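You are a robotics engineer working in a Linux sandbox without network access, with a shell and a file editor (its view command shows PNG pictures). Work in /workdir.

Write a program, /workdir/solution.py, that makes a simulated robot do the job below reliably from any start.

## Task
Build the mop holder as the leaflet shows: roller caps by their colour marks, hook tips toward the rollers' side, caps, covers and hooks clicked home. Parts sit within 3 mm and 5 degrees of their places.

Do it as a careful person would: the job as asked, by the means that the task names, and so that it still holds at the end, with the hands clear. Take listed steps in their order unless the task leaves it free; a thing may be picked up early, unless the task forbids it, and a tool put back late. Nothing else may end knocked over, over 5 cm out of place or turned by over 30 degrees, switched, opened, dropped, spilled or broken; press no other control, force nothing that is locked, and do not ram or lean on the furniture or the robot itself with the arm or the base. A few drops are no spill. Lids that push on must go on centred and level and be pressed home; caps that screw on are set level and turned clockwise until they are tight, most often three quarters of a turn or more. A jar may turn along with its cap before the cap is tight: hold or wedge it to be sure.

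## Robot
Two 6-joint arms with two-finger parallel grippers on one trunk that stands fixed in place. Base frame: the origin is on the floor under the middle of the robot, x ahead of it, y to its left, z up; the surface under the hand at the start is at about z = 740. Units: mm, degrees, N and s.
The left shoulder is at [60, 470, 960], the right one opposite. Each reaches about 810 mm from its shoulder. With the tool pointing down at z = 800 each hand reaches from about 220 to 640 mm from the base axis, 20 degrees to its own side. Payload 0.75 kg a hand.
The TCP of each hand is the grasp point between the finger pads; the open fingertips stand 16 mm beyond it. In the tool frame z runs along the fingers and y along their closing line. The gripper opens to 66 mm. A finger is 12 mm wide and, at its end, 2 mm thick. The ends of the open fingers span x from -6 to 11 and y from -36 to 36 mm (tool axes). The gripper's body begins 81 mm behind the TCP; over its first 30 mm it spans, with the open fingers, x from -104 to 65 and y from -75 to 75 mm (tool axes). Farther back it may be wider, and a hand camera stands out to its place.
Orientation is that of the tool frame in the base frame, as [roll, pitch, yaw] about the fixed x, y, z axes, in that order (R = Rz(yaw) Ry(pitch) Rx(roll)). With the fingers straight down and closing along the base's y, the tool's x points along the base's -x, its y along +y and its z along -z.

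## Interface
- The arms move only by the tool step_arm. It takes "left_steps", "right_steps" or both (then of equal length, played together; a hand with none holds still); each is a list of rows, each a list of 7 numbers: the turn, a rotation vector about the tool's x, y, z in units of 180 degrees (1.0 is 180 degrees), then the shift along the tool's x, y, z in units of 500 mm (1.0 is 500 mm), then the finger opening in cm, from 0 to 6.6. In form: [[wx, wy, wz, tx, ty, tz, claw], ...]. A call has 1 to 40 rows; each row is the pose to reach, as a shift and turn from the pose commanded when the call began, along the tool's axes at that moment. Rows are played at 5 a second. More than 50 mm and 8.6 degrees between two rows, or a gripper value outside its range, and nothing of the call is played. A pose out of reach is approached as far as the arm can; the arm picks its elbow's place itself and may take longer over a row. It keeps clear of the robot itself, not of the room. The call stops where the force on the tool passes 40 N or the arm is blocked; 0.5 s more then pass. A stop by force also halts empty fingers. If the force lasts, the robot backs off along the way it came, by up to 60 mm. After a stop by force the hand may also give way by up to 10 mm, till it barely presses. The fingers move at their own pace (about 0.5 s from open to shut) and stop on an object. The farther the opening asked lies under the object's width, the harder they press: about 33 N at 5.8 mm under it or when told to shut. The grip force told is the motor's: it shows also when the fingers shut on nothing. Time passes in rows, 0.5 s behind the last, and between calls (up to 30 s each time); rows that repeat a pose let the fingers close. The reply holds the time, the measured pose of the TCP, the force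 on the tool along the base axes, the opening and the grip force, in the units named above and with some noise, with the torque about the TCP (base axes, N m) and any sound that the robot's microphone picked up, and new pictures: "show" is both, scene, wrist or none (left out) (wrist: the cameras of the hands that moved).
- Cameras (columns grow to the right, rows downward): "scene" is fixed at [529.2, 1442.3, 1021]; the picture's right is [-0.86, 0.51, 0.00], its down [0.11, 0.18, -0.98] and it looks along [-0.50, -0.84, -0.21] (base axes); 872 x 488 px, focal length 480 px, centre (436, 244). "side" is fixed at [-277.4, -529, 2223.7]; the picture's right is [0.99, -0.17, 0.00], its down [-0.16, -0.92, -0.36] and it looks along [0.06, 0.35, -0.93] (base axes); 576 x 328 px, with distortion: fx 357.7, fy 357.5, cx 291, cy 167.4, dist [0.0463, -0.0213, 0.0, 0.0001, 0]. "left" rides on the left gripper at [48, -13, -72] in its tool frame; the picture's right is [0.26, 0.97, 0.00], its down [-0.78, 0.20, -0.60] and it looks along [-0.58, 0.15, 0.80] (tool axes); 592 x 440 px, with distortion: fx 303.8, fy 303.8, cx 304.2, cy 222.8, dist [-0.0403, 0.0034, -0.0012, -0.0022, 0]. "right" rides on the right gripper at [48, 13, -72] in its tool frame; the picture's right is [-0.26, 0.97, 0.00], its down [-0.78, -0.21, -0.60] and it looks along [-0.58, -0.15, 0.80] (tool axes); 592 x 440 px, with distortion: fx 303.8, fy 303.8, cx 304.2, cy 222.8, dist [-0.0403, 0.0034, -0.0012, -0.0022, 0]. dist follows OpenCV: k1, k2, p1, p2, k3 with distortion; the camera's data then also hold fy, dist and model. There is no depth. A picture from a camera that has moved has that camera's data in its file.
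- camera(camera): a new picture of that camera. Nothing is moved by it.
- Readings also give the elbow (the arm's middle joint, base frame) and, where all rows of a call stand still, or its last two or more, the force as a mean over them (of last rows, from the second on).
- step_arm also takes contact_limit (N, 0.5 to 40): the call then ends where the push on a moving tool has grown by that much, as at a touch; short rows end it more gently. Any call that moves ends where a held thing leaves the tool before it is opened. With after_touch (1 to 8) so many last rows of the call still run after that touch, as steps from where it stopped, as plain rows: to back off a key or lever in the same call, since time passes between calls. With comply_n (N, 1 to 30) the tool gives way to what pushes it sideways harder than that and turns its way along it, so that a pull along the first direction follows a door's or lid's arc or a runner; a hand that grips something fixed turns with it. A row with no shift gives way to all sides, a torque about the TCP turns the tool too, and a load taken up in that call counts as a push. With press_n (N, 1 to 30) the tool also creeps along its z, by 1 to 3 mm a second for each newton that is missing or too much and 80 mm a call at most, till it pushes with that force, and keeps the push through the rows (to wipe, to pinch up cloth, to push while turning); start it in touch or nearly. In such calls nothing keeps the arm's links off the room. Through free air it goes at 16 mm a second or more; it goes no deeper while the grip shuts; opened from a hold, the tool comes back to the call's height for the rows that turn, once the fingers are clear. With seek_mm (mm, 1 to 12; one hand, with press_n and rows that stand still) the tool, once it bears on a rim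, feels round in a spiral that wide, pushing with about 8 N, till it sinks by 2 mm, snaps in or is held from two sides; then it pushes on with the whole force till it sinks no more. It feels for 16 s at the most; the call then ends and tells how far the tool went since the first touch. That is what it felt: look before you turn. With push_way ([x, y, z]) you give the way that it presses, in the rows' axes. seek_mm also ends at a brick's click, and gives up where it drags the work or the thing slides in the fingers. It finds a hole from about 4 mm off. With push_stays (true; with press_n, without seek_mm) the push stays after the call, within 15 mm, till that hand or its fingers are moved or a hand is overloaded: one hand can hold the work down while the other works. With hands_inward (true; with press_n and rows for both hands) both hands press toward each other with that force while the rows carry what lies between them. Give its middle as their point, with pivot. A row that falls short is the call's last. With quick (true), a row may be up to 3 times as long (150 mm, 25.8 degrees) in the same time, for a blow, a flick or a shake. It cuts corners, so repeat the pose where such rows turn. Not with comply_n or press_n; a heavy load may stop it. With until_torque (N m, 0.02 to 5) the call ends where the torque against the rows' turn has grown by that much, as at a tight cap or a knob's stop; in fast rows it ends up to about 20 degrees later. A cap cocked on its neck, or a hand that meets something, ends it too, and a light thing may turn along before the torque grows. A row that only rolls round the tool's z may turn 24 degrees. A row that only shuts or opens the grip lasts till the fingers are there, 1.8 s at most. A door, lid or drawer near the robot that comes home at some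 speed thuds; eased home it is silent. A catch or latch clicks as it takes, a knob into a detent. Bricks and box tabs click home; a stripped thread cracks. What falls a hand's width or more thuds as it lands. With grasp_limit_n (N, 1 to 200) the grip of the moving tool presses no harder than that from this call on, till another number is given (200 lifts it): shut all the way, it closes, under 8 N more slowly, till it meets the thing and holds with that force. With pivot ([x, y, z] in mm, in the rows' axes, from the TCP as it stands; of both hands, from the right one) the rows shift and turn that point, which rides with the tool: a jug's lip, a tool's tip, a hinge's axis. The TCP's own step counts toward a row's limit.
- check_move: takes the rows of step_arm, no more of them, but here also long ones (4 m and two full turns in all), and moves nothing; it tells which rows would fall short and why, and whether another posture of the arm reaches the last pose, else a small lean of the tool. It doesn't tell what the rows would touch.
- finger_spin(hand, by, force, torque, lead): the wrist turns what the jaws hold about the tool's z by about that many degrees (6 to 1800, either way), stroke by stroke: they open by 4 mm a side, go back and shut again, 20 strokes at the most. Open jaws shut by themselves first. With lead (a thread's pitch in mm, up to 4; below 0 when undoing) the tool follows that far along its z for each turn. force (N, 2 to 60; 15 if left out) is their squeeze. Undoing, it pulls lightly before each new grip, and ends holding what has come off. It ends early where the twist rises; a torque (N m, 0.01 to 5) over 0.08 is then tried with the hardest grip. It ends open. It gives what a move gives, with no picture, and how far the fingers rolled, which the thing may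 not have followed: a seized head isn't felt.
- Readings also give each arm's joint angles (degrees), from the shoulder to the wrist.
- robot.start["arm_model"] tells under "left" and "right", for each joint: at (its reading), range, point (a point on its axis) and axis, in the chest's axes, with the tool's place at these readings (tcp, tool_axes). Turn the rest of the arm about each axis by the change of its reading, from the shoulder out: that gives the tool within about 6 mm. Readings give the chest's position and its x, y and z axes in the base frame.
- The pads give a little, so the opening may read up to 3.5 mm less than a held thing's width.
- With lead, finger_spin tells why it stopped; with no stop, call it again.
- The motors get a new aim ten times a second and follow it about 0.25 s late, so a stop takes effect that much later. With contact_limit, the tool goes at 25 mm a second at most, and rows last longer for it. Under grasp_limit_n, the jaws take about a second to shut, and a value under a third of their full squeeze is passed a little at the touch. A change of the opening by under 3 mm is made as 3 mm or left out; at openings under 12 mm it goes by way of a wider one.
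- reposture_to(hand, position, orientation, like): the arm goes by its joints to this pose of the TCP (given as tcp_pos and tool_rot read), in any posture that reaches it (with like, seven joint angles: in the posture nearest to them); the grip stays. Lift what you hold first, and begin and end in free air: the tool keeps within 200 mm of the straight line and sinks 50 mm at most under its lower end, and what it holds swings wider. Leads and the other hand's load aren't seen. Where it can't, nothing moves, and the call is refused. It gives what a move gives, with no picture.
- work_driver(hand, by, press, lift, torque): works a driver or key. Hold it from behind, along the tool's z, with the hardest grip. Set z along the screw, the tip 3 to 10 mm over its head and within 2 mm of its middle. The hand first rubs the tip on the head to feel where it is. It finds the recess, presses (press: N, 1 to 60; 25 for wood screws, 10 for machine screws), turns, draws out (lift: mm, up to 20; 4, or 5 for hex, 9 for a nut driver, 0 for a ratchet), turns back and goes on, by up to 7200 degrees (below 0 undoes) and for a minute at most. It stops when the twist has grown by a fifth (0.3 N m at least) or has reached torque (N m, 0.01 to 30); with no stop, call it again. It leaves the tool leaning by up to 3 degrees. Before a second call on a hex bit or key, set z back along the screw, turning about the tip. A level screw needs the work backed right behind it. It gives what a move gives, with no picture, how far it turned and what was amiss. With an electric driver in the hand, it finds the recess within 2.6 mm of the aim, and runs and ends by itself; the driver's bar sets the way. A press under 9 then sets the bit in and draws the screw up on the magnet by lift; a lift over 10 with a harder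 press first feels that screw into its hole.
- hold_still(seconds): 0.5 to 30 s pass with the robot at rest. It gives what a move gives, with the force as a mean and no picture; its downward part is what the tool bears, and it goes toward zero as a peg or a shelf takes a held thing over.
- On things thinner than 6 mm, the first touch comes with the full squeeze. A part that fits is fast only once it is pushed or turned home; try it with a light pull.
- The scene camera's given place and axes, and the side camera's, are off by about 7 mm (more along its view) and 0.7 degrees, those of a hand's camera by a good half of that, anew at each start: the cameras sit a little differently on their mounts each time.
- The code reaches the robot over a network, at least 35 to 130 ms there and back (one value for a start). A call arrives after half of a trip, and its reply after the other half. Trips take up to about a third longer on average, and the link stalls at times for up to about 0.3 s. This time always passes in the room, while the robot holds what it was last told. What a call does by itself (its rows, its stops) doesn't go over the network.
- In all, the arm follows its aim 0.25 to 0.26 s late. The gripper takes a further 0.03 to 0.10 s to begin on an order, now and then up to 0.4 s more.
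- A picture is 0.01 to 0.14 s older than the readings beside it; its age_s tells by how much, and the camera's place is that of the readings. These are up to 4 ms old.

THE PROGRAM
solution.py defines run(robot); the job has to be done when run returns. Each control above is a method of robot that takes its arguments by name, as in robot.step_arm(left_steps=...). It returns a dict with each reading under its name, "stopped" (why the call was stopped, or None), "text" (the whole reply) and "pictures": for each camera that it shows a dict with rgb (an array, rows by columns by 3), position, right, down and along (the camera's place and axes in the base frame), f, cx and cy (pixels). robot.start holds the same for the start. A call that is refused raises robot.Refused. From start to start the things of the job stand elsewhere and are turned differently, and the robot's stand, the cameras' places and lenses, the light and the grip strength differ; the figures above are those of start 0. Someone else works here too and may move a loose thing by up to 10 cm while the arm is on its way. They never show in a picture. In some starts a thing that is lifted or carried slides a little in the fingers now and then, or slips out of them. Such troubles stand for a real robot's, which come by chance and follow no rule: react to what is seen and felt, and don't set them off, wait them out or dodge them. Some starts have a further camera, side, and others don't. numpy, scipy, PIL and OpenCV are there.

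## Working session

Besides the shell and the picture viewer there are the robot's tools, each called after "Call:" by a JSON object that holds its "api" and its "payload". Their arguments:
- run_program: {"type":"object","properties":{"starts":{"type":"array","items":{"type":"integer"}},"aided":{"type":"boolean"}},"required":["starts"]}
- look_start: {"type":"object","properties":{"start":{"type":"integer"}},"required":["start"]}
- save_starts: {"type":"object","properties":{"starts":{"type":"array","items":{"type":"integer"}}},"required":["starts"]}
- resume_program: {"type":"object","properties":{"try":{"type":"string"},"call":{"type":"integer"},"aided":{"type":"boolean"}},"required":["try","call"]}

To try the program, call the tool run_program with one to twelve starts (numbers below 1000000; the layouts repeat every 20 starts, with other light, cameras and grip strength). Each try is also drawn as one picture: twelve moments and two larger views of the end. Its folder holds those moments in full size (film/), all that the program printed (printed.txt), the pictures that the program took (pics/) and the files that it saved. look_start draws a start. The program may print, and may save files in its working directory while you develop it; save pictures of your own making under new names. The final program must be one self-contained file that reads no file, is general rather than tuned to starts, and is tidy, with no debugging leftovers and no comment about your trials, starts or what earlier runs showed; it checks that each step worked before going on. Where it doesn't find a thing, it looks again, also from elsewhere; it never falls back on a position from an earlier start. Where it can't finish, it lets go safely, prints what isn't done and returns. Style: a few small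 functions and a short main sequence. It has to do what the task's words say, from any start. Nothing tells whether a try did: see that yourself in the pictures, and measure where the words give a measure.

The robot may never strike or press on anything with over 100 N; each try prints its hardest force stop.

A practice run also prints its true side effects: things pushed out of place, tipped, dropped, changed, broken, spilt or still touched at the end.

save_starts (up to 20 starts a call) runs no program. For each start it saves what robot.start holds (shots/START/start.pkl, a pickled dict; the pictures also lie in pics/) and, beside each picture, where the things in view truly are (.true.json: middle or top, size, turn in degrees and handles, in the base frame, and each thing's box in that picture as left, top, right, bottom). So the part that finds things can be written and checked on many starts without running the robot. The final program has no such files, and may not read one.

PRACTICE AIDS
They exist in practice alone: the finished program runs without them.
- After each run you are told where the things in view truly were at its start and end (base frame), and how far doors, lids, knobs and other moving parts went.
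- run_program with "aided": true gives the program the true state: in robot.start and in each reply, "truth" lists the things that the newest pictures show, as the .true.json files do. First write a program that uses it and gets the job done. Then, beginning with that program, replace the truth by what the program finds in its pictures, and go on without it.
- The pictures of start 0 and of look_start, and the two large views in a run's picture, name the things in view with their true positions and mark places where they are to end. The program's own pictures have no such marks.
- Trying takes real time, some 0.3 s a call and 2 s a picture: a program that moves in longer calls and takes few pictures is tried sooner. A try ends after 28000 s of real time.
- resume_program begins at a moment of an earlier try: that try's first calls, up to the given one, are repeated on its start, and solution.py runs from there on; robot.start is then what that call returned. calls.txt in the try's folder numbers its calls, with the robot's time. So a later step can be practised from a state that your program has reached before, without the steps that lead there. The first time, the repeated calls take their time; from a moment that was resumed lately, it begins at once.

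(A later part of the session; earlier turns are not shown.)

```bash
cd /workdir && cat job.py
```

```text
from find import *  #X

# ---------------------------------------------------------------- the bench

LEVELS = np.array([741, 745, 749, 753, 757, 762, 769, 777, 786, 793, 800])
SLAB = block(0, 0, (450, 90, 0))
STAND_X = 178  # the front of the robot's stand
CLEAR = 806  # a height over the tallest part


@lru_cache
def hand_points(opening):
    """Points on the underside of the fingers and of the gripper's body, in the tool's frame."""
    t = np.array([0, .1, .2, .35, .5, .7, 1])[:, None, None]
    finger = (FINGER[:4] * (1 - t) + FINGER[4:] * t).reshape(-1, 3)
    finger = np.vstack([finger, (finger[::2] + finger[1::2]) / 2]) + [0, opening / 2, 0]
    body = [(x, y, -77) for x in np.linspace(-104, 65, 12) for y in np.linspace(-75, 75, 11)]
    return np.vstack([finger, finger * [1, -1, 1], body])


def lead(arm, goal, claw=None):
    """Takes the hand and its load to a pose, above all that stands on the table."""
    start = arm.pose()
    if norm(untwist(inv(start) @ goal)) < 25:
        return arm.glide(goal, 6, claw)
    points = np.vstack([hand_points(arm.claw), *([arm.load.points()] if arm.load else [])])
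    way = [above(pose, max(CLEAR - apply(pose, points)[:, 2].min(), 0)) for pose in arm.arc(start, goal)]
    if tip(way[0])[2] > tip(start)[2] + 3:
        arm.glide(way[0], 14)
    arm.go(way[1:] + way[-1:] + between(way[-1], goal, 10), claw)


def park(arm):
    lead(arm, hand_at((330, 400 * arm.sign, 900), 0))


class Terrain:
    """For several heights, how far each cell of the table is from anything that reaches higher."""

    def __init__(self, heights):
        self.gaps = np.array([cv2.distanceTransform(np.uint8(heights < z), cv2.DIST_L2, 3) for z in LEVELS])

    def crowding(self, points, margin=4):
        """By how much, in all, points come nearer than margin to things."""
        i, j = np.clip(np.round(points[:, :2] - CORNER).astype(int), 0, np.array(CELLS) - 1).T
        level = np.searchsorted(LEVELS, points[:, 2]) - 1
        return np.maximum(margin - self.gaps[level, i, j] * (level >= 0), 0).sum()


class Bench(Tracker):
    """The trays, the loose parts and the parts already mounted."""

    def __init__(self, robot):
        super().__init__(robot)
        self.trays, self.loose, self.misses, self.toppled, self.tour = {}, [], [], {'hook'}, cycle(TOUR)

    def clicks(self):
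        return sum(arm.clicks for arm in self.arms)

    def floor(self, near=35, far=110, aside=150):
        """A map of the height at which parts rest, and zero away from the trays and the table between them."""
        heights = np.zeros(CELLS, np.float32)
        outline = block((far - near) / 2, 0, (300 + near + far, 168 + 2 * aside, 0))
        paint(heights, np.vstack([apply(tray, outline) for tray in self.trays.values()]), TABLE)
        for tray in self.trays.values():
            paint(heights, apply(tray, block(0, 0, (298, 166, 0))), TRAY_FLOOR)
        return paint(heights, apply(self.plate(), SLAB), PLATE_TOP)

    def terrain(self, without=None):
        heights = np.full(CELLS, TABLE, np.float32)
        for tray in self.trays.values():
            paint(heights, apply(tray, block(0, 0, (300, 168, 0))), PLATE_TOP)
            paint(heights, apply(tray, block(0, 0, (290, 158, 0))), TRAY_FLOOR)
        solids = moved(self.plate(), [(None, SLAB)] + PLATE + self.placed)
        solids += [solid for part in self.loose if part is not without for solid in moved(part.pose, HULLS[part.kind])]
        for _, points in sorted(solids, key=lambda solid: solid[1][:, 2].max()):
            paint(heights, points, points[:, 2].max())
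        return Terrain(heights + 100 * (GRID[..., 0] < STAND_X))

    def travel(self, arm, goal, claw=None):
        """Gets the other hand out of the way unless it grips, then leads this one to a pose."""
        for other in self.arms:
            if other is not arm and other.claw and tip(other.pose())[1] * other.sign < 300:
                park(other)
        lead(arm, goal, claw)

    def look_at(self, arm, point, distance, yaw, lean):
        goal = arm.sight(point, distance, yaw, lean)
        if goal is not None:
            self.travel(arm, goal, None if arm.load else 66)
        return arm.look()

    def find_plate(self, arm):
        """Looks for the plate from above, first where it was."""
        self.doubt_plate(5)
        for (x, y), distance in zip(((0, 40), (0, 0), (80, 60), (-60, 60), (40, -90)), (270, 350, 350, 350, 380)):
            point = self.plate()[:3, 3] + (x, y * arm.sign, 0)
            if self.see_plate(self.look_at(arm, point, distance, arm.heading(point) / 2, -10)) is not None:
                return
        raise Stuck('the plate was not found')

    def check_plate(self, arm):
        """Looks where the plate has got to after it was touched."""
        self.doubt_plate(2)
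        if self.see_plate(arm.look()) is None:
            self.find_plate(arm)

    def free_floor(self, plan):
        taken = plan.draw(np.zeros(CELLS, np.uint8), self.plate(), PLATE + self.placed, 1)
        return self.floor() * (cv2.dilate(taken, disc(13)) == 0)

    def notice(self, view):
        """Replaces what was known of the loose parts within a view by what it shows."""
        plan = Plan(view, self.toppled)
        found = plan.parts(self.free_floor(plan))
        note(view, *[part.fit for part in found], floor=(dict(self.trays), self.plate(), list(self.placed)))  #D
        self.loose = [part for part in self.loose if not plan.shows(part)]
        for new in found:
            new.sure = new.kind != 'stray' and plan.shows(new)
            same = [part for part in self.loose if norm(new.middle() - part.middle()) < 15 and part not in found]
            if new.sure or not any(part.sure for part in same):
                self.loose = [part for part in self.loose if part not in same] + [new]
        say('   sees', ' '.join('%s%s(%d,%d)%d/%d%s' % (p.kind[:2], '' if upright(p.pose) else '_', *p.middle()[:2], 99 * p.fit.share, 99 * p.fill, '' if p.sure else '?') for p in found))  #D


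# ---------------------------------------------------------------- planning

SPARE = 8


def twins(kind, pose):
    """The poses that a part's symmetry makes equal to this one."""
    return [pose @ turn(2, angle) for angle in range(0, 360, dict(hook=360, level=180).get(kind, 15))]


def grips(kind, leans):
    """Poses of the hand on a part, in the part's frame."""
    return [hand_at((0, 0, MIDDLES[kind]), yaw, lean) @ shift(0, 0, 3.5)
            for yaw in range(0, 360, 90 if kind == 'hook' else 360) for lean in leans]


def effort(arm, terrain, hand, opening):
    """How awkward a pose of the opened hand is; infinite where it is out of reach."""
    if abs(hand[2, 1]) > .2 or not -.7 < hand[2, 0] < .52 or hand[2, 2] > 0:
        return np.inf
    q = arm.joints(hand)
    room = min((q - LOWEST).min(), (HIGHEST - q).min())
    if room < 3 or apply(hand, (0, 0, -200))[0] < 215:
        return np.inf
    return (terrain.crowding(apply(hand, hand_points(opening))) + max(75 - q[2], 0) ** 2 / 40
            + abs(q[5] - q[3]) / 30 + 6 * hand[2, 0] ** 2 + max(15 - room, 0) / 2)


class Move:
    """One carry: its effort, the arm, the part, the grip on it, and the part's pose before and after."""

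    def __init__(self, cost=np.inf, arm=None, part=None, grip=None, start=None, end=None):
        self.cost, self.arm, self.part, self.grip, self.start, self.end = cost, arm, part, grip, start, end
        self.final = False


def cheapest(moves):
    return min([Move(), *moves], key=lambda move: move.cost)


def carries(bench, terrain, part, ends, leans=range(-10, 35, 5)):
    """The ways to carry a part to one of the given poses; ends maps a grip to poses and their further effort."""
    opening = WIDTHS[part.kind] + SPARE
    for arm, grip in product(bench.arms, grips(part.kind, leans)):
        cost, start = min(((effort(arm, terrain, pose @ grip, opening), pose) for pose in twins(part.kind, part.pose)),
                          key=lambda pair: pair[0])
        cost += 30 * sum(norm(untwist(inv(miss) @ start @ grip)) < 12 for miss in bench.misses)
        if part.kind == 'hook' and upright(part.pose):  # it shows best from aslant, its tip along the closing line
            cost += 15 * abs(grip[0, 1]) + max(10 - lean_of(start @ grip), 0)
        if cost < np.inf:
            for end, further in ends(grip):
                yield Move(cost + further + effort(arm, terrain, end @ grip, opening), arm, part, grip, start, end)


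def direct(bench, terrain, part, seat):
    ends = [(pose, 0) for pose in twins(part.kind, bench.plate() @ seat.pose)]
    move = cheapest(carries(bench, terrain, part, lambda grip: ends))
    move.final = True
    return move


def free_spot(bench, terrain, distance, radius):
    """The best place on the table or in a tray with nothing within radius; distance rates the cells."""
    floor = bench.floor(4, -4, -4)
    gap = np.where(floor == TABLE, terrain.gaps[0], terrain.gaps[1] * (floor == TRAY_FLOOR))
    cramped = 2 * np.maximum(radius - gap, 0) ** 2 + 8 * np.maximum(STAND_X + 105 - GRID[..., 0], 0) + 1e4 * (gap == 0)
    cell = np.unravel_index(np.argmin(distance + cramped), CELLS)
    return *GRID[cell], floor[cell]


def home_spot(bench, terrain, sign):
    """A roomy place within easy reach of the arm on one side."""
    return free_spot(bench, terrain, norm(GRID - (430, 330 * sign), axis=2), 45)


def grounded(kind, pose):
    """A pose raised or lowered till the part just touches the level of its origin."""
    return above(pose, pose[2, 3] - Part(kind, pose).points()[:, 2].min())


def tilted(kind, pose, grip, angle):
    """A resting pose tipped about the closing line of a grip, on its lowest edge."""
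    axis = (pose @ grip)[:3, 1]
    return grounded(kind, frame(twist(np.r_[0, 0, 0, axis * angle])[:3, :3] @ pose[:3, :3], pose[:3, 3]))


def plan_move(bench, part, seat):
    """The next carry that brings a part nearer to its seat: there, to the other hand, or onto its foot."""
    terrain, kind = bench.terrain(part), part.kind
    move = direct(bench, terrain, part, seat) if upright(part.pose) else Move()
    if move.cost < 22:
        return move
    reach = [norm(GRID - shoulder[:2], axis=2) for shoulder in SHOULDERS.values()]
    spots = [free_spot(bench, terrain, np.maximum(*reach), 36 if kind == 'hook' else 28)]
    if not upright(part.pose):
        spots.append(home_spot(bench, terrain, np.sign(part.pose[1, 3])))
    stops = [flat(*spot, yaw) for spot in spots for yaw in YAWS.get(kind, [0])[::2]]
    stops = [(stop, 20 + min(direct(bench, terrain, Part(kind, stop), seat).cost, 60)) for stop in stops]
    stops = [(twin, further) for stop, further in stops for twin in twins(kind, stop)]
    if upright(part.pose):
        stops = [(stop, further) for stop, further in stops if further < 80]
        return cheapest([move, *carries(bench, terrain, part, lambda grip: stops)])

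    def tipped(grip):
        return [(tilted(kind, stop, grip, -angle * np.sign(grip[2, 0])), further + abs(angle) / 3)
                for stop, further in stops for angle in (18, 26)]
    lying = grounded(kind, frame(part.pose[:3, :3]))
    turned = [(flat(*spots[1], yaw) @ lying, 150 + abs(wrap(yaw + np.degrees(np.arctan2(*lying[1::-1, 2])))) / 10)
              for yaw in range(0, 360, 30)]
    return cheapest([*carries(bench, terrain, part, tipped, (-56, -48, 60, 68)),
                     *carries(bench, terrain, part, lambda grip: turned, (-100, -90, -80, 80, 90, 100))])


# ---------------------------------------------------------------- handling

def last_look(bench, move):
    """Looks at the part from close by; returns it and the hand's pose on it, if it still lies as planned."""
    arm, hand = move.arm, move.start @ move.grip
    bench.loose.remove(move.part)
    bench.notice(bench.look_at(arm, move.part.middle(), 150, heading_of(hand), min(round(lean_of(hand)), 20)))
    for part in bench.loose:
        for pose in twins(part.kind, part.pose) if part.kind == move.part.kind else ():
            change = untwist(inv(pose) @ move.start)
            if norm(change[:3]) < 8 and norm(change[3:]) < 12:
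                return part, pose @ move.grip
    say('   not there')  #D
    return None, hand


def close_on(arm, kind, goal):
    """Lowers the open fingers round a part and shuts them, higher up if they also catch a tray's rim."""
    for lift in (0, 4, 7):
        arm.glide(above(goal, lift + 1), 6)
        arm.settle(above(goal, lift), 1, 1.2, 2, tries=3)
        miss = tip(arm.pose()) - tip(goal)
        excess = (arm.grip(0) if norm(miss[:2]) < 4 and miss[2] < lift + 4.6 else 0) + 1 - WIDTHS[kind]
        say('   pick', miss, 'excess', float(excess), 'RAISED' * bool(lift))  #D
        if not 2.2 <= excess < 6:
            break
        arm.grip(WIDTHS[kind] + SPARE)
    return abs(excess) < 2.2


def pick(bench, move):
    """Grips the part where a last look shows it; tells whether the hand now holds it."""
    arm, kind = move.arm, move.part.kind
    part, goal = last_look(bench, move)
    if part:
        ready = above(goal @ shift(0, 0, -22), 8)
        bench.travel(arm, ready, WIDTHS[kind] + SPARE)
        arm.settle(ready, 1.2, 6, 2, tries=3)
        if close_on(arm, kind, goal):
            bench.loose.remove(part)
            arm.load = Part(kind, twist(untwist(inv(arm.pose()) @ goal) * [1, 0, 1, 0, 1, 0]) @ inv(move.grip))
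            return True
        say('   MISSED')  #D
        let_go(arm, WIDTHS[kind] + SPARE)
        bench.notice(arm.look())
    bench.misses.append(goal)
    return False


def let_go(arm, opening):
    """Opens the fingers a little, draws the hand back and opens it wide."""
    arm.load = None
    arm.grip(opening)
    arm.glide(above(arm.pose() @ shift(0, 0, -24), 26), 8)
    arm.grip(66)


def lower(arm, point, aim, depth=0):
    """Lowers a point of the hand toward the aim till it bears on something; returns the height that is left.

    Just over a rim that stands depth above the aim, it waits till the point is well centred.
    """
    lead = waits = 0
    miss = apply(arm.pose(), point) - aim
    while lead < (3.5 if miss[2] < depth + 3 else 12) and miss[2] > -6:
        gap = miss[2] - depth
        wait = depth and .2 < gap < 2.5 and norm(miss[:2]) > .4 and waits < 6
        drop = 0 if wait else np.clip(min(abs(gap) - 1.5, miss[2]), 1.3, 5)
        arm.inch(point, np.r_[np.clip(-miss[:2], -2.5, 2.5), -drop])
        before, miss = miss[2], apply(arm.pose(), point) - aim
        sunk, waits = before - miss[2], waits + wait
        lead = np.clip(lead + drop - sunk, 0, 1 if 0 < drop < 2 * sunk else 99)
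        say('      lower', miss, lead, arm.reply[arm.side + '_force'])  #D
    return miss[2]


def press(arm, forces):
    """Pushes down harder and harder where the hand is, till something clicks or gives way."""
    clicks, start = arm.clicks, arm.pose()
    for force in forces:
        sunk = tip(start)[2] - tip(arm.pose())[2]
        if arm.clicks > clicks or sunk > 2.5 or not arm.push(above(start, -sunk), force):
            break
        say('      push', force, tip(arm.pose()) - tip(start), arm.reply[arm.side + '_force'])  #D
    arm.push(arm.pose(), 0)


def set_down(bench, arm, end, last_try=False):
    """Stands the held part at a free place, or elsewhere if it meets something there."""
    part = Part(arm.load.kind, end)
    for attempt in range(2):
        bench.travel(arm, above(end @ inv(arm.load.pose), 14))
        if not attempt:
            arm.look()
    foot = arm.load.pose[:3, 3]
    height = lower(arm, foot, end[:3, 3])
    say('   down', height)  #D
    if height > 7 and not last_try:
        bench.loose.append(Part('stray', flat(*end[:3, 3])))
        arm.glide(above(arm.pose(), 15), 6)
        return put_away(bench, arm)
    let_go(arm, WIDTHS[part.kind] + SPARE)
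    if end[2, 2] > .7:
        part.pose = flat(*end[:2, 3], part.points()[:, 2].min(), yaw_of(end))
    bench.loose.append(part)
    bench.notice(arm.look())


def put_away(bench, arm):
    """Stands the held part at a free place on the arm's own side."""
    terrain, load = bench.terrain(), arm.load
    spot, rest = home_spot(bench, terrain, arm.sign), grounded(load.kind, frame((arm.pose() @ load.pose)[:3, :3]))
    end = min((flat(*spot, yaw) @ rest for yaw in range(0, 360, 15)),
              key=lambda end: effort(arm, terrain, end @ inv(load.pose), WIDTHS[load.kind] + SPARE))
    set_down(bench, arm, end, True)


def hover(bench, arm, local, height, claw=None):
    """Brings the hand or its load over a pose given on the plate; returns that pose as it is seen from there."""
    for attempt in range(4):
        goal = bench.plate() @ local
        bench.travel(arm, above(goal @ inv(arm.load.pose) if arm.load else goal, height), claw)
        plate = bench.see_plate(arm.look())
        seen = frame((bench.plate() @ local)[:3, :3], apply(bench.plate() if plate is None else plate, local[:3, 3]))
        if plate is None and not attempt:
            bench.find_plate(arm)
        elif norm((seen - goal)[:2, 3]) < 6:
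            break
    return seen


def thread(arm, goal, depth):
    """Slides the held part onto its peg, feeling round if it meets the rim; tells whether it went on."""
    foot, hand = arm.load.pose[:3, 3], goal @ inv(arm.load.pose)
    arm.glide(above(hand, depth + 7), 3)
    arm.settle(above(hand, depth + 6), 1.5, 3, 1, foot, 3)
    height = lower(arm, foot, goal[:3, 3], depth)
    for degrees in (.5, .75, 1, 1.2):
        if height < .4 * depth:
            break
        arm.wiggle(degrees)
        at = apply(arm.pose(), foot)
        say('      wiggle', degrees, at - goal[:3, 3])  #D
        if at[2] - goal[2, 3] < height - 1:
            height = lower(arm, foot, np.r_[at[:2], goal[2, 3]])
    return height < .4 * depth


def insert(bench, arm, end, seat):
    """Puts the held part on its seat and pushes as hard as the grip holds; tells whether it went on."""
    local, clicks = inv(bench.plate()) @ end, arm.clicks
    for _ in range(3):
        goal = hover(bench, arm, local, seat.depth + 12)
        if abs(yaw_of(inv(arm.pose() @ arm.load.pose) @ goal)) > 45:
            say('   TWISTED')  #D
            break
        if thread(arm, goal, seat.depth):
            press(arm, (6, 11, 16, 20) if seat.clicks and arm.clicks == clicks else ())
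            let_go(arm, WIDTHS[seat.kind] + SPARE)
            bench.check_plate(arm)
            return True
        say('   BLOCKED')  #D
        arm.glide(above(arm.pose(), 12), 4)
        bench.doubt_plate(2)
    return False


def press_home(bench, seat):
    """Presses a part on its seat with the fingertips, astride a hook's stem; tells whether they met the part."""
    terrain, opening = bench.terrain(), 13 * (seat.kind == 'hook')
    top = seat.pose @ shift(0, 0, 15.5)
    hands = [hand_at(top[:3, 3], yaw, lean) @ shift(-min(lean, 4), 0, 0) for lean in range(0, 35, 3)
             for yaw in ((90, 270) if opening else range(0, 360, 15))]
    arm, local = min(product(bench.arms, hands),
                     key=lambda pair: effort(pair[0], terrain, above(bench.plate() @ pair[1], 20), opening))
    goal = hover(bench, arm, local, 45, 66)
    arm.grip(opening)
    arm.glide(above(goal, 9), 6)
    height = lower(arm, TIP, tip(goal), 3)
    say('   PRESS HOME', arm.side, height, 'lean', lean_of(goal))  #D
    press(arm, (10, 16, 21, 25, 28, 45) if height > -4 else ())
    let_go(arm, opening)
    bench.check_plate(arm)
    return height > -4


# ---------------------------------------------------------------- the job

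class Seat:
    """A part's place on the plate, how far it slides on, and whether it clicks home."""

    def __init__(self, kind, at, z, depth, clicks):
        self.kind, self.pose, self.depth, self.clicks = kind, shift(*at, z), depth, clicks


SEATS = ([Seat('level', CRADLE, 0, 5, False)] + [Seat('roller', at, 0, 33, False) for at in AXLES]
         + [Seat(min(MARKS, key=lambda colour: abs(MARKS[colour][0] - at[0])), at, 24.2, 9, True) for at in AXLES]
         + [Seat('hook', at, 0, 10, True) for at in STUDS] + [Seat('cover', at, 0, 8, True) for at in BOSSES])


def calibrate(bench, arm):
    """Finds the camera's place on the hand and the plate, and learns the arm's errors from sights of it."""
    for y in (400, 300, 480):
        if arm.find_mount(arm.look()):
            break
        arm.glide(hand_at((380, y * arm.sign, 950), 0))
    bench.find_plate(arm)
    for offset, distance, turned, lean in ((60, 230, 35, 0), (130, 170, -30, -10), (130, 150, 20, 10)):
        point = apply(bench.plate(), (offset * arm.sign * np.sign(bench.plate()[1, 0]), 0, 0))
        bench.see_plate(bench.look_at(arm, point, distance, arm.heading(point) + turned * arm.sign, lean))


def find_tray_of(bench, arm):
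    for x, y in product((450, 380, 520), (350, 280, 420)):
        point = np.array([x, bench.plate()[1, 3] + y * arm.sign, TABLE])
        tray = find_tray(Plan(bench.look_at(arm, point, 400, -15 * arm.sign, -25)))
        if tray is not None and tray[1, 3] * arm.sign > 0:
            bench.trays[arm.side] = tray
            say(arm.side, 'tray', tray[:2, 3], yaw_of(tray))  #D
            return
    raise Stuck('a tray was not found')


IN_TRAY = (-70, -60), (70, -60), (70, 60), (-70, 60)
ROUND_TRAY = (-100, -190), (-100, -330), (40, -330), (40, -190), (190, -120), (190, 60), (40, 160), (-90, 160)
TOUR = [(hand, point, yaw) for yaw in (-15, -55) for points in (IN_TRAY, ROUND_TRAY) for hand in (0, 1) for point in points]


def survey(bench):
    """Looks for loose parts from the next place of a tour in and round both trays."""
    hand, (x, y), yaw = next(bench.tour)
    arm = bench.arms[hand]
    tray = bench.trays[arm.side]
    bench.notice(bench.look_at(arm, apply(tray, (x, y * arm.sign, 0)), 260, yaw_of(tray) + yaw * arm.sign, -20))


def hold_axle(bench, arm):
    """Grips the plate's outer axle on the arm's side; returns the hand's pose on the plate."""
    axle = apply(bench.plate(), (140 * arm.sign * np.sign(bench.plate()[1, 0]), 12, 9))
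    hands = [hand_at(axle, arm.heading(axle), lean) for lean in range(10, 45, 4)]
    hold = next((hand for hand in hands if arm.room(hand) > 8), hands[-1])
    goal = hover(bench, arm, inv(bench.plate()) @ hold, 55, 40)
    arm.glide(goal, 8)
    arm.settle(goal, 1, 2, 2, tries=3)
    arm.grip(0)
    say(arm.side, 'holds', float(arm.width))  #D
    return inv(bench.plate()) @ arm.pose()


def haul(bench):
    """Draws the plate with both hands to where they reach all of it."""
    trays = list(bench.trays.values())
    middle = np.maximum(np.mean([apply(tray, (-62, 0, 0)) for tray in trays], 0), (STAND_X + 195, -np.inf, 0))
    yaw = np.degrees(np.arctan2(*(trays[0] - trays[1])[1::-1, 3]))
    for _ in range(4):
        if norm(middle[:2] - bench.state[-3:-1]) < 14 and abs((yaw - bench.state[-1] + 90) % 180 - 90) < 5:
            return
        holds = [(arm, hold_axle(bench, arm)) for arm in bench.arms]
        if all(abs(arm.width - 9.5) < 2 for arm in bench.arms):
            start = bench.state[-3:].copy()
            way = np.r_[middle[:2] - start[:2], (yaw - start[2] + 90) % 180 - 90]
            for share, (arm, hold) in product(np.linspace(0, 1, int(norm(way * [1, 1, 3]) / 22) + 2)[1:], holds):
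                bench.state[-3:] = start + way * share
                arm.glide(bench.plate() @ hold)
        bench.doubt_plate(8)
        for arm in bench.arms:
            arm.grip(30)
        for arm in bench.arms:
            let_go(arm, 30)
            bench.check_plate(arm)


def choose(bench, seat):
    """The best next carry for a seat, of a part that has fallen on the plate first; it looks round till it has one."""
    for _ in range(len(TOUR) + 1):
        moves = [plan_move(bench, part, seat) for part in bench.loose if part.kind == seat.kind]
        if moves := [move for move in moves if move.arm]:
            return min(moves, key=lambda move: move.cost - 60 * (move.part.points()[:, 2].min() > PLATE_TOP - 3))
        say('no move for', seat.kind)  #D
        survey(bench)
    raise Stuck('no %s was found within reach' % seat.kind)


def seated(bench, arm, seat):
    """Looks from two sides whether a seat holds its part."""
    for turned in (0, 40):
        point = apply(bench.plate() @ seat.pose, (0, 0, 8))
        view = bench.look_at(arm, point, 130, arm.heading(point) + turned * arm.sign, -10)
        if (plate := bench.see_plate(view)) is not None:
            fit = view.fit(inv(view.camera()) @ plate @ seat.pose, SHAPES[seat.kind], spread(.5, .5, 1.5, .3, .3, .5),
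                           (4, 3, 2), step=3)
            say('   SEATED?', fit.hits, '%.2f' % fit.share); note(view, fit)  #D
            if fit.share > .5 and fit.hits > 25:
                return True
    return False


def recover(bench, move, seat):
    """Looks for a part that has slipped from the fingers; tells whether it fell onto its seat."""
    arm, way = move.arm, np.linspace(tip(move.arm.pose()), move.start[:3, 3], 3)
    say('DROPPED', way[0])  #D
    let_go(arm, WIDTHS[seat.kind] + SPARE)
    bench.check_plate(arm)
    if move.final and seated(bench, arm, seat):
        return True
    bench.toppled.add(seat.kind)
    for point in way:
        bench.notice(bench.look_at(arm, np.r_[point[:2], TABLE], 230, arm.heading(point), -15))
    return False


def carry(bench, move, seat):
    """Makes one carry; tells whether the seat now holds a part."""
    say(seat.kind, seat.pose[:2, 3], move.arm.side, 'cost', move.cost, 'from', move.start[:3, 3], 'to', move.end[:3, 3], 'FINAL' if move.final else '', 'lean', *[lean_of(p @ move.grip) for p in (move.start, move.end)], 'yaw', *[heading_of(p @ move.grip) for p in (move.start, move.end)])  #D
    if not pick(bench, move):
        return False
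    try:
        if not move.final:
            set_down(bench, move.arm, move.end)
            return False
        if insert(bench, move.arm, move.end, seat):
            return True
        put_away(bench, move.arm)
        return seated(bench, move.arm, seat)
    except Dropped:
        return recover(bench, move, seat)


def secure(bench, seat, clicks):
    """Presses a seated part till it is heard to click; tells whether it is home, or else has come off."""
    for _ in range(4):
        if not seat.clicks or bench.clicks() > clicks:
            return True
        if not press_home(bench, seat):
            return False
    if bench.clicks() == clicks:
        print('Not done: a %s did not click home' % seat.kind)
    return True


def mount(bench, seat):
    """Brings a part to its seat, by as many carries as it takes, and sees it home."""
    for _ in range(30):
        move, clicks = choose(bench, seat), bench.clicks()
        if carry(bench, move, seat) and secure(bench, seat, clicks):
            bench.placed += moved(seat.pose, SHAPES[seat.kind])
            say('   RESULT', seat.kind, 'ok')  #D
            return
    raise Stuck('no %s could be mounted' % seat.kind)


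def run(robot):
    robot = Rec(robot)  #D
    bench = Bench(robot)
    bench.state[-3:] = 480, 0, -90
    try:
        for arm in bench.arms[::-1]:
            calibrate(bench, arm)
        for arm in bench.arms:
            find_tray_of(bench, arm)
        haul(bench)
        for _ in IN_TRAY * 2:
            survey(bench)
        for seat in SEATS:
            mount(bench, seat)
        note(bench.look_at(bench.arms[1], bench.plate()[:3, 3], 330, 0, -20), final=1)  #D
    except (Stuck, robot.Refused) as reason:
        print('Not done:', reason)
    finally:  #D
        dump()  #D
    for arm in bench.arms:
        if arm.load:
            put_away(bench, arm)
        park(arm)
    dump()  #D
```

```bash
cd /workdir && sed -n 325,372p core.py; echo -------; cat find.py; echo ------; cat dbg.py; echo -----; cat sm.sh lg.sh; cat redo.py; cat /tmp/inject.py
```

```text
def inverse(side, m):
    wrist = m[:3, 3] - 199.8 * m[:3, 2] - SHOULDERS[side]
    upper, crank = np.hypot(59.5, 300), np.arctan2(59.5, 300)
    bend = np.arccos(np.clip((wrist @ wrist - upper ** 2 - 300 ** 2) / (600 * upper), -1, 1))
    lift = np.arctan2(norm(wrist[:2]), wrist[2]) - np.arctan2(300 * np.sin(bend), upper + 300 * np.cos(bend))
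    q = np.degrees([np.arctan2(wrist[1], wrist[0]), lift - crank, bend + crank])
    w = (turn(2, q[0]) @ turn(1, q[1] + q[2]))[:3, :3].T @ m[:3, :3]
    return np.r_[q, np.degrees([np.arctan2(w[1, 2], w[0, 2]), np.arccos(np.clip(w[2, 2], -1, 1)),
                                np.arctan2(w[2, 1], -w[2, 0])])]


def hand_at(point, yaw, lean=0.0):
    """The hand's pose with the middle of its fingertips at a point; it leans toward the heading yaw."""
    return flat(*point, yaw) @ turn(1, 180 - lean) @ shift(*-TIP)


def heading_of(hand):
    return wrap(yaw_of(hand @ turn(2, 90)) - 90)


def lean_of(hand):
    return np.degrees(np.arctan2(-hand[2, 0], -hand[2, 2]))


def tip(hand):
    return apply(hand, TIP)


def above(pose, mm):
    return shift(0, 0, mm) @ pose


def jacobian(side, q):
    """The TCP's shift (mm) and turn (degrees) for a degree of each joint."""
    m = forward(side, q)
    steps = np.array([untwist(inv(m) @ forward(side, q + .01 * unit)) / .01 for unit in np.eye(6)])
    return (steps.reshape(6, 2, 3) @ m[:3, :3].T).reshape(6, 6).T


def dead_band(q):
    """How far each joint rests beyond its command after a rising and after a falling move."""
    reach = 306 * np.sin(np.radians(q[1] + 11.2)) + 300 * np.sin(np.radians(q[1] + q[2]))
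    return (np.array([-.15, reach / 1150, -.15, -.15, -.15, -.2]),
            np.array([.15, .63 + reach / 240, .55, .15, .25, .2]))


def between(a, b, step=20):
    """Poses along the straight way from a to b, without a."""
-------
from core import *  #X

# ---------------------------------------------------------------- finding loose parts

CORNER, CELLS = np.array([160, -740]), (620, 1440)
GRID = np.stack(np.meshgrid(*map(np.arange, CELLS), indexing='ij'), -1) + CORNER
SIGHT = 754.0
YAWS = dict(hook=range(0, 360, 15), level=range(0, 180, 15))
LYING = {kind: [shift(0, 0, WIDTHS[kind] / 2) @ turn(1, 90)] for kind in ('roller', 'hook', *MARKS)}
LYING['hook'] += [LYING['hook'][0] @ turn(2, angle) for angle in (90, 180, 270)]


def paint(image, points, value, corner=CORNER):
    """Fills the convex hull of table points in a map of one pixel a millimetre."""
    hull = cv2.convexHull(np.round((points[:, :2] - corner)[:, ::-1] * 8).astype(np.int32))
    return cv2.fillConvexPoly(image, hull, value, shift=3)


def upright(pose):
    return pose[2, 2] > .9


def square(size):
    return np.ones((size, size), np.uint8)


def disc(size):
    return cv2.getStructuringElement(cv2.MORPH_ELLIPSE, (size, size))


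class Plan:
    """A picture laid flat on the table, one pixel a millimetre, with a mask for each look."""

    def __init__(self, view, toppled=()):
        self.view, self.camera, self.toppled = view, view.camera(), toppled
        self.tried = []  #D
        uv = view.project(apply(inv(self.camera), np.dstack([GRID, np.full(CELLS, SIGHT)])[::4, ::4] + [1.5, 1.5, 0]))
        uv = cv2.resize(uv.astype(np.float32), CELLS[::-1])
        self.seen = cv2.remap(np.uint8(~view.hidden), uv, None, cv2.INTER_NEAREST) > 0
        self.seen &= norm(GRID - self.camera[:2, 3], axis=2) < max(1.5 * (self.camera[2, 3] - SIGHT), 190)
        rgb = cv2.remap(view.smooth, uv, None, cv2.INTER_LINEAR) + 8
        tint = np.log(rgb[..., ::2] / rgb[..., 1:2]) - view.arm.cast
        self.masks, cool, grey = colours(tint), cv2.blur(tint[..., 1] - tint[..., 0], (3, 3)), rgb.mean(2) * self.seen
        light = cv2.morphologyEx(cv2.morphologyEx(rgb.mean(2), cv2.MORPH_OPEN, square(13)) * self.seen, cv2.MORPH_CLOSE, square(41))
        halfway = np.clip(cv2.morphologyEx(cool, cv2.MORPH_OPEN, square(41)) / 2 + .09, -.08, .2)
        shade = grey / (light + 1)
        self.masks['slate'] = (cool - halfway > (shade - .6) / 2.5) & (shade < .8) & (cool < .45) & (tint[..., 0] > -.2)
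        grey = cv2.morphologyEx(grey, cv2.MORPH_CLOSE, disc(9)) + 300 * ~self.seen
        self.masks['chrome'] = (grey > 1.15 * cv2.morphologyEx(grey, cv2.MORPH_OPEN, disc(33))) & (abs(cool) < .14)

    def shadow(self, points):
        """Where points show in the plan."""
        eye = self.camera[:3, 3]
        return eye + (points - eye) * (SIGHT - eye[2]) / np.minimum(points[:, 2:] - eye[2], -1)

    def draw(self, image, pose, shape, value, corner=CORNER):
        for _, points in shape:
            paint(image, self.shadow(apply(pose, points)), value, corner)
        return image

    def shows(self, part):
        """Whether a part is in view with a margin all round."""
        area = cv2.dilate(self.draw(np.zeros(CELLS, np.uint8), part.pose, HULLS[part.kind], 1), disc(7)) > 0
        return area.any() and self.seen[area].mean() > .97

    def match(self, mask, cell, kind, floor):
        """The resting poses of a kind that best cover the mask near a cell."""
        patch = cv2.getRectSubPix(mask, (141, 141), tuple(map(float, cell[::-1])))
        middle = GRID[cell]
        for rest in [np.eye(4)] + LYING.get(kind, []) * (kind in self.toppled):
            scored = []
            for yaw in YAWS.get(kind, [0] if upright(rest) else YAWS['level']):
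                pose = flat(*middle, floor, yaw) @ rest
                pose = shift(*middle - self.shadow(apply(pose, [(0, 0, 8)]))[0, :2], 0) @ pose
                template = self.draw(np.zeros((121, 121), np.float32), pose, SHAPES[kind], 1, middle - 60)
                _, score, _, at = cv2.minMaxLoc(cv2.matchTemplate(patch, template, cv2.TM_CCORR))
                scored.append((score, shift(at[1] - 10, at[0] - 10, 0) @ pose))
            yield from (pose for _, pose in sorted(scored, key=lambda pair: -pair[0])[:5 if upright(rest) else 2])

    def trace(self, mask, kind, pose):
        """Fits a part's outline from a rough pose, and scores how well it covers the mask."""
        cov = axes_cov(pose, 2, 2, 1, .3, .3, 8 * (kind in YAWS or not upright(pose)) + .1)
        fit = self.view.fit(inv(self.camera) @ pose, SHAPES[kind], cov, (4, 3, 2, 2), step=2)
        part = Part(kind, self.camera @ fit.pose)
        inside = mask[self.draw(np.zeros(CELLS, np.uint8), part.pose, SHAPES[kind], 1) > 0]
        part.fit, part.fill, part.score = fit, inside.mean(), inside.sum() * (.5 + fit.share)
        return part

    def convinces(self, part, look, floor):
        """Whether a part meets its edges, fills its outline and stands out from what is round it."""
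        area = self.draw(np.zeros(CELLS, np.uint8), part.pose, SHAPES[part.kind], 1)
        ring = cv2.dilate(area, disc(17)) > cv2.dilate(area, disc(7))
        spill = (self.masks[look] * self.seen + .5 * ~self.seen)[ring].mean()
        return part.fit.share > (.75 if floor == PLATE_TOP else .5) and part.fit.share + part.fill - spill > 1.27

    def parts(self, floor):
        """The parts that rest where the floor's height is known."""
        found, strays = [], []
        for look in dict.fromkeys(shape[0][0] for shape in SHAPES.values()):
            mask = self.seen * (np.clip(3 * cv2.blur(np.float32(self.masks[look]), (5, 5)), 0, 1) * 2 - 1)
            left = np.float32(self.masks[look] & self.seen)
            for _ in range(30):
                fill = cv2.blur(cv2.blur(left, (11, 11)), (7, 7)) * (floor > 0)
                cell = np.unravel_index(fill.argmax(), CELLS)
                if fill[cell] < .7:
                    break
                cv2.circle(left, tuple(map(int, cell[::-1])), 12, 0, -1)
                part = max((self.trace(mask, kind, pose) for kind in SHAPES if SHAPES[kind][0][0] == look
                            for pose in self.match(mask, cell, kind, floor[cell])), key=lambda part: part.score)
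                self.tried.append(part)  #D
                if self.convinces(part, look, floor[cell]):
                    found.append(part)
                    self.draw(left, part.pose, SHAPES[part.kind], 0)
                    self.draw(mask, part.pose, SHAPES[part.kind], -1)
                elif look != 'chrome' and fill[cell] > .85:
                    strays.append(Part('stray', shift(*GRID[cell], floor[cell])))
        return found + [stray for stray in strays if all(norm(stray.middle() - part.middle()) > 18 for part in found)]


def find_tray(plan):
    """The pose of the khaki tray in a plan."""
    mask = cv2.morphologyEx(np.uint8(plan.masks['khaki'] & plan.seen), cv2.MORPH_OPEN, disc(5))
    for contour in cv2.findContours(mask, cv2.RETR_EXTERNAL, cv2.CHAIN_APPROX_SIMPLE)[0]:
        middle, size, angle = cv2.minAreaRect(np.float32(contour[:, 0, ::-1] + CORNER))
        if abs(max(size) - 300) < 25 and abs(min(size) - 168) < 20:
            return flat(*middle, TABLE, (angle + 90 * (size[0] < size[1]) + 90) % 180 - 90)
------
import pickle, time, numpy as np, cv2
from vis import *
np.set_printoptions(precision=1,suppress=True,linewidth=190)
class D: robot=None; shots=[]; ims={}; lines=[]; views=[]
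class Rec:
    """wraps the robot and counts calls"""
    def __init__(s,robot): s.r=robot; s.start=robot.start; s.Refused=robot.Refused; s.n=0; s.log=[]; s.pics=0; D.robot=s
    def __getattr__(s,n):
        def f(**kw):
            r=getattr(s.r,n)(**kw); s.n+=1; s.pics+=n=='camera'; s.last=r
            if 'truth' in r and r['truth']: s.truth=r['truth']
            s.log.append((n,kw,{k:v for k,v in r.items() if k not in('pictures','truth')})); return r
        return f
def say(*a):
    a=['%.1f'%x if isinstance(x,(float,np.floating)) else x for x in a]
    line='%4d '%(D.robot.n if D.robot else 0)+' '.join(map(str,a))
    if D.robot:
        with open('log.txt','a') as f: f.write(line+'\n')
def drawfit(v,fit,s=2,box=None,o=None):
    if o is None: o=cv2.resize(v.rgb,None,fx=s,fy=s,interpolation=cv2.INTER_CUBIC)
    if hasattr(fit,'dbg'):
        for p,g in zip(fit.dbg[0],fit.dbg[4]): cv2.circle(o,tuple(np.round((p+.5)*s-.5).astype(int)),0 if s==1 else 1,(255,255,0) if g else (255,0,255),-1)
    if box: o=o[box[1]*s:box[3]*s,box[0]*s:box[2]*s]
    return o
def pack(v):
    return dict(rgb=v.rgb,f=v.f,cx=v.centre[0],cy=v.centre[1],dist=v.dist,q=v.q,side=v.arm.side,opening=v.opening,mount=v.arm.mount.copy(),cam=v.camera(),cast=v.arm.cast,errors=v.arm.errors.copy())
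def note(v,*fits,**extra):
    """remember a view with the fits drawn on it"""
    if not D.robot: return
    if not hasattr(v,'key'):
        v.key=D.robot.n; p=pack(v); p['rgb']=cv2.imencode('.png',v.rgb)[1]; p['fits']=[]; v.pk=p; D.shots.append((v.key,p))
    v.pk['fits']+=[(f.dbg[0].astype(np.float32),f.dbg[4]) for f in fits if hasattr(f,'dbg')]; v.pk.update(extra); v.pk['cam']=v.camera()
def dump():
    pickle.dump((D.robot.log,D.shots,None),open('log.pkl','wb'))
-----
#!/bin/bash
# summary of a batch
for d in runs/$1_start*; do
echo "$(basename $d) res $(grep -c RESULT $d/log.txt) calls $(wc -l < $d/calls.txt) $(grep -o "BLOCKED\|PRESS HOME\|DROPPED\|STOPPED\|not there\|no move\|wiggle\|MISSED\|RAISED\|TWISTED" $d/log.txt | sort | uniq -c | awk '{n=$1;$1="";printf "%s=%s ",$0,n}') $(grep -h "Not done\|Error" $d/printed.txt | tr '\n' ';')"
done
#!/bin/bash
# condensed log: lg.sh RUN [from] [to]
awk -v a=${2:-0} -v b=${3:-99999} '$1>=a && $1<=b' runs/$1/log.txt | cut -c1-${W:-200}
"""re-run detection offline: python3 redo.py RUN key..."""
import sys
from off import *
from job import *
def bench_for(p):
    B=Bench.__new__(Bench); B.trays,P,B.placed=p['floor']; B.state=np.array([P[0,3],P[1,3],yaw_of(P)]); B.loose=[]; return B
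def plan_for(p):
    v=mk(p); B=bench_for(p); P=Plan(v); return v,B,P,P.parts(B.free_floor(P))
if __name__=='__main__':
    ims=[]
    for a in sys.argv[1:]:
        if 'start' in a: S=dict(load(a)[1]); continue
        p=S[int(a)]; v,B,P,F=plan_for(p)
        print(a,' '.join('%s%s(%d,%d)%d/%d%s'%(q.kind[:2],'' if upright(q.pose) else '_',*q.middle()[:2],99*q.fit.share,99*q.fill,'' if q in F else '?') for q in F+[q for q in P.tried if q not in F and q.fit.share+q.fill>1.1]),len(P.tried))
        p['fits']=[(q.fit.dbg[0],q.fit.dbg[4]) for q in F if hasattr(q.fit,'dbg')]; ims.append(shown(p))
        c=v.ground(np.array([296.,130]),750)[:2]-CORNER; m=np.zeros(CELLS+(3,),np.uint8); m[P.seen]=60
        for k,col in dict(slate=(200,0,200),chrome=(255,255,255),red=(255,0,0),green=(0,255,0),blue=(0,0,255),lime=(255,255,0)).items(): m[P.masks[k]&P.seen]=col
        ims.append(cv2.resize(cv2.getRectSubPix(m,(296,220),(c[1],c[0])),None,fx=2,fy=2,interpolation=cv2.INTER_NEAREST))
    o=tile(ims,4 if len(ims)>2 else 2); k=min(1,1800/o.shape[1]); save('v/a.png',cv2.resize(o,None,fx=k,fy=k,interpolation=cv2.INTER_AREA))


# ---- test only: lets parts go on purpose
import random
_hover, _mount, _lead = hover, mount, lead
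_state = dict(n=-1, todo=None)
_PLANS = [{1: 'on', 2: 'off', 3: 'way', 5: 'off', 7: 'on', 8: 'way', 9: 'off', 13: 'on', 14: 'off', 15: 'way', 17: 'on', 18: 'way'},
          {0: 'on', 1: 'off', 2: 'way', 4: 'off', 6: 'way', 7: 'way', 10: 'off', 12: 'on', 13: 'way', 14: 'on', 16: 'off', 17: 'way', 18: 'off'}]
def _slip(arm):
    say('INJECT', _state['todo'], arm.load.kind, tip(arm.pose())); _state['todo'] = None
    arm.grip(WIDTHS[arm.load.kind] + 5); arm.grip(0)
def hover(bench, arm, local, height, claw=None):
    if arm.load and _state['todo'] == 'way':
        goal = above(bench.plate() @ local @ inv(arm.load.pose), height)
        way = arm.arc(arm.pose(), goal); mid = way[int(len(way) * random.uniform(.3, .85))]
        bench.travel(arm, above(mid, 815 - tip(mid)[2])); _slip(arm)
    seen = _hover(bench, arm, local, height, claw)
    if arm.load and _state['todo'] in ('on', 'off'):
        a = random.uniform(0, 6.28); r = 6 * (_state['todo'] == 'off')
        goal = shift(r * np.cos(a), r * np.sin(a), height - 5) @ seen @ inv(arm.load.pose)
        arm.glide(goal, 3); arm.settle(goal, 1, 3, 1, arm.load.pose[:3, 3], 4); _slip(arm)
    return seen
def mount(bench, seat):
    _state['n'] = SEATS.index(seat)
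    _state['todo'] = _PLANS[int(bench.trays['left'][0, 3] > 445)].get(_state['n'])
    try:
        _mount(bench, seat)
    except Stuck as e:
        say('STUCK', e); print('stuck', e)
    dump()
```

```bash
cd /workdir && cp core.py bak/core_030.py && cp find.py bak/find_030.py && cp job.py bak/job_030.py && grep -l "DROPPED" runs/*/log.txt; for f in $(grep -l "DROPPED" runs/0[012]*/log.txt); do echo $f; grep -B6 -A8 DROPPED $f | cut -c1-170 | grep -v "lower"; done; grep -c SLID runs/029*/log.txt; cat off.py
```

```text
runs/029_start116/log.txt
runs/030_start135/log.txt
runs/030_start141/log.txt
runs/029_start116/log.txt
 390 DROPPED [ 401.7 -219.9  782.2]
 393    sees ho_(422,-378)89/96 co(511,-369)75/85 st(401,-197)0/0? st(417,-184)0/0? st(413,-231)0/0?
 393 no move for roller
 396    sees ro(397,44)90/79 ro(398,-5)80/80
 396 roller [140.  12.] right cost 7.7 from [398.2  -5.4 752. ] to [ 401.8 -220.2  752. ] FINAL lean 15.0 15.0 yaw 75.0 120.5
 399    sees ro(398,-6)76/75 ro(398,42)80/79?
 402    pick [-0.5  0.2  0.7] excess -0.3 
 405    in hand 51 0.71 0.77 0.28 0.29 [-0.2 -0.1  0.7 -0.   0.  -0. ] 
 405    plate 225 0.85 [386.8 -95.8 -89.8] [ -1.8 -15.5  -0.3]
runs/029_start114/log.txt:0
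runs/029_start115/log.txt:1
runs/029_start116/log.txt:2
runs/029_start117/log.txt:4
runs/029_start118/log.txt:0
runs/029_start119/log.txt:5
runs/029_start120/log.txt:0
runs/029_start121/log.txt:4
runs/029_start122/log.txt:0
runs/029_start123/log.txt:1
runs/029_start127/log.txt:0
runs/029_start131/log.txt:0
"""offline helpers: rebuild views from packs; python3 off.py RUN key key ... -> v/a.png"""
import pickle, glob, sys
from core import *
from dbg import *
class FakeArm:
    def __init__(s,p): s.p=p; s.mount=p['mount']; s.cast=p.get('cast',np.array([0,-.02])); s.side=p['side']; s.sign=1 if s.side=='left' else -1
    def pose(s,q=None,errors=None): return s.p['cam']@inv(s.mount)
def mk(p):
    if p['rgb'].ndim<3: p['rgb']=cv2.imdecode(p['rgb'],1)
    v=View(p); v.arm=FakeArm(p); v.q=p['q']; v.opening=p['opening']; v.pk=p
    a=object.__new__(Arm); a.mount=p['mount']; a.width=p['opening']; a.load=None; a.q=p['q']
    v.hidden=a.view(p).hidden; return v
def load(run): return pickle.load(open(glob.glob(f'/workdir/runs/{run}/log.pkl')[0],'rb'))
def get(run,*tags): return [mk(s) for t,s in load(run)[1] if not tags or t in tags]
def shown(p,s=1,box=None):
    if p['rgb'].ndim<3: p['rgb']=cv2.imdecode(p['rgb'],1)
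    o=cv2.resize((255*(p['rgb']/255.)**.8).astype(np.uint8),None,fx=s,fy=s,interpolation=cv2.INTER_CUBIC)
    for uv,good in p.get('fits',[]):
        for u,g in zip(uv,good): cv2.circle(o,tuple(np.round((u+.5)*s-.5).astype(int)),0 if s<2 else 1,(255,255,0) if g else (255,0,255),-1)
    return o if box is None else o[int(box[1]*s):int(box[3]*s),int(box[0]*s):int(box[2]*s)].copy()
if __name__=='__main__':
    ims=[]; S=None; s=1; box=None
    for a in sys.argv[1:]:
        if 'start' in a: S=load(a)[1]
        elif a=='z': s=2; box=(150,40,450,300)
        else:
            lo,hi=(a.split('-')+[a])[:2]
            for k,p in S:
                if int(lo)<=k<=int(hi): o=shown(p,s,box); cv2.putText(o,str(k),(4,16),0,.6,(0,255,255),2); ims.append(o)
    o=tile(ims,3 if len(ims)<10 else 4 if len(ims)<17 else 6); k=min(1,1800/o.shape[1])
    save('/workdir/v/a.png',cv2.resize(o,None,fx=k,fy=k,interpolation=cv2.INTER_AREA))
```

```bash
cd /workdir && sed -i 's/P=Plan(v); return/P=Plan(v,set(SHAPES) if TOP else {"hook"}); return/; s/^def bench_for/import os; TOP=os.environ.get("TOP")\ndef bench_for/' redo.py && TOP=1 python3 redo.py 030_start135 130 327 479 733 030_start141 147 319
```

```text
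130 ro(401,223)94/37 bl(511,171)97/95 bl_(449,200)82/78 gr_(563,244)99/63 st(369,95)0/0 st(388,105)0/0 st(475,265)0/0 ro_(374,102)46/96? ro_(375,102)44/96? ro(373,99)48/99? co(353,166)38/79? co(377,166)31/78? co(378,166)33/80? gr_(479,270)99/50? 15
327 ro_(371,102)78/97 ro(395,72)88/76 bl_(506,167)99/89 bl_(446,198)68/60 ro_(372,101)67/98? 7
479 re(443,332)83/94 bl(511,172)99/94 st(367,96)0/0 st(386,107)0/0 st(384,89)0/0 ro_(372,93)36/97? ro_(370,94)37/95? ro_(369,97)43/93? co(368,167)55/54? co(457,371)29/88? co(641,-18)47/99? co(641,-14)40/99? co(643,-37)38/91? co(462,371)33/92? co(645,-58)57/76? co(647,1)49/93? co(641,4)41/96? co(646,-4)40/94? 18
733 st(384,-70)0/0 bl_(389,-65)61/98? 1Traceback (most recent call last):
  File "/workdir/redo.py", line 14, in <module>
    p=S[int(a)]; v,B,P,F=plan_for(p)
                         ~~~~~~~~^^^
  File "/workdir/redo.py", line 9, in plan_for
    v=mk(p); B=bench_for(p); P=Plan(v,set(SHAPES) if TOP else {"hook"}); return v,B,P,P.parts(B.free_floor(P))
               ~~~~~~~~~^^^
  File "/workdir/redo.py", line 7, in bench_for
    B=Bench.__new__(Bench); B.trays,P,B.placed=p['floor']; B.state=np.array([P[0,3],P[1,3],yaw_of(P)]); B.loose=[]; return B
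                                               ~^^^^^^^^^
KeyError: 'floor'
```

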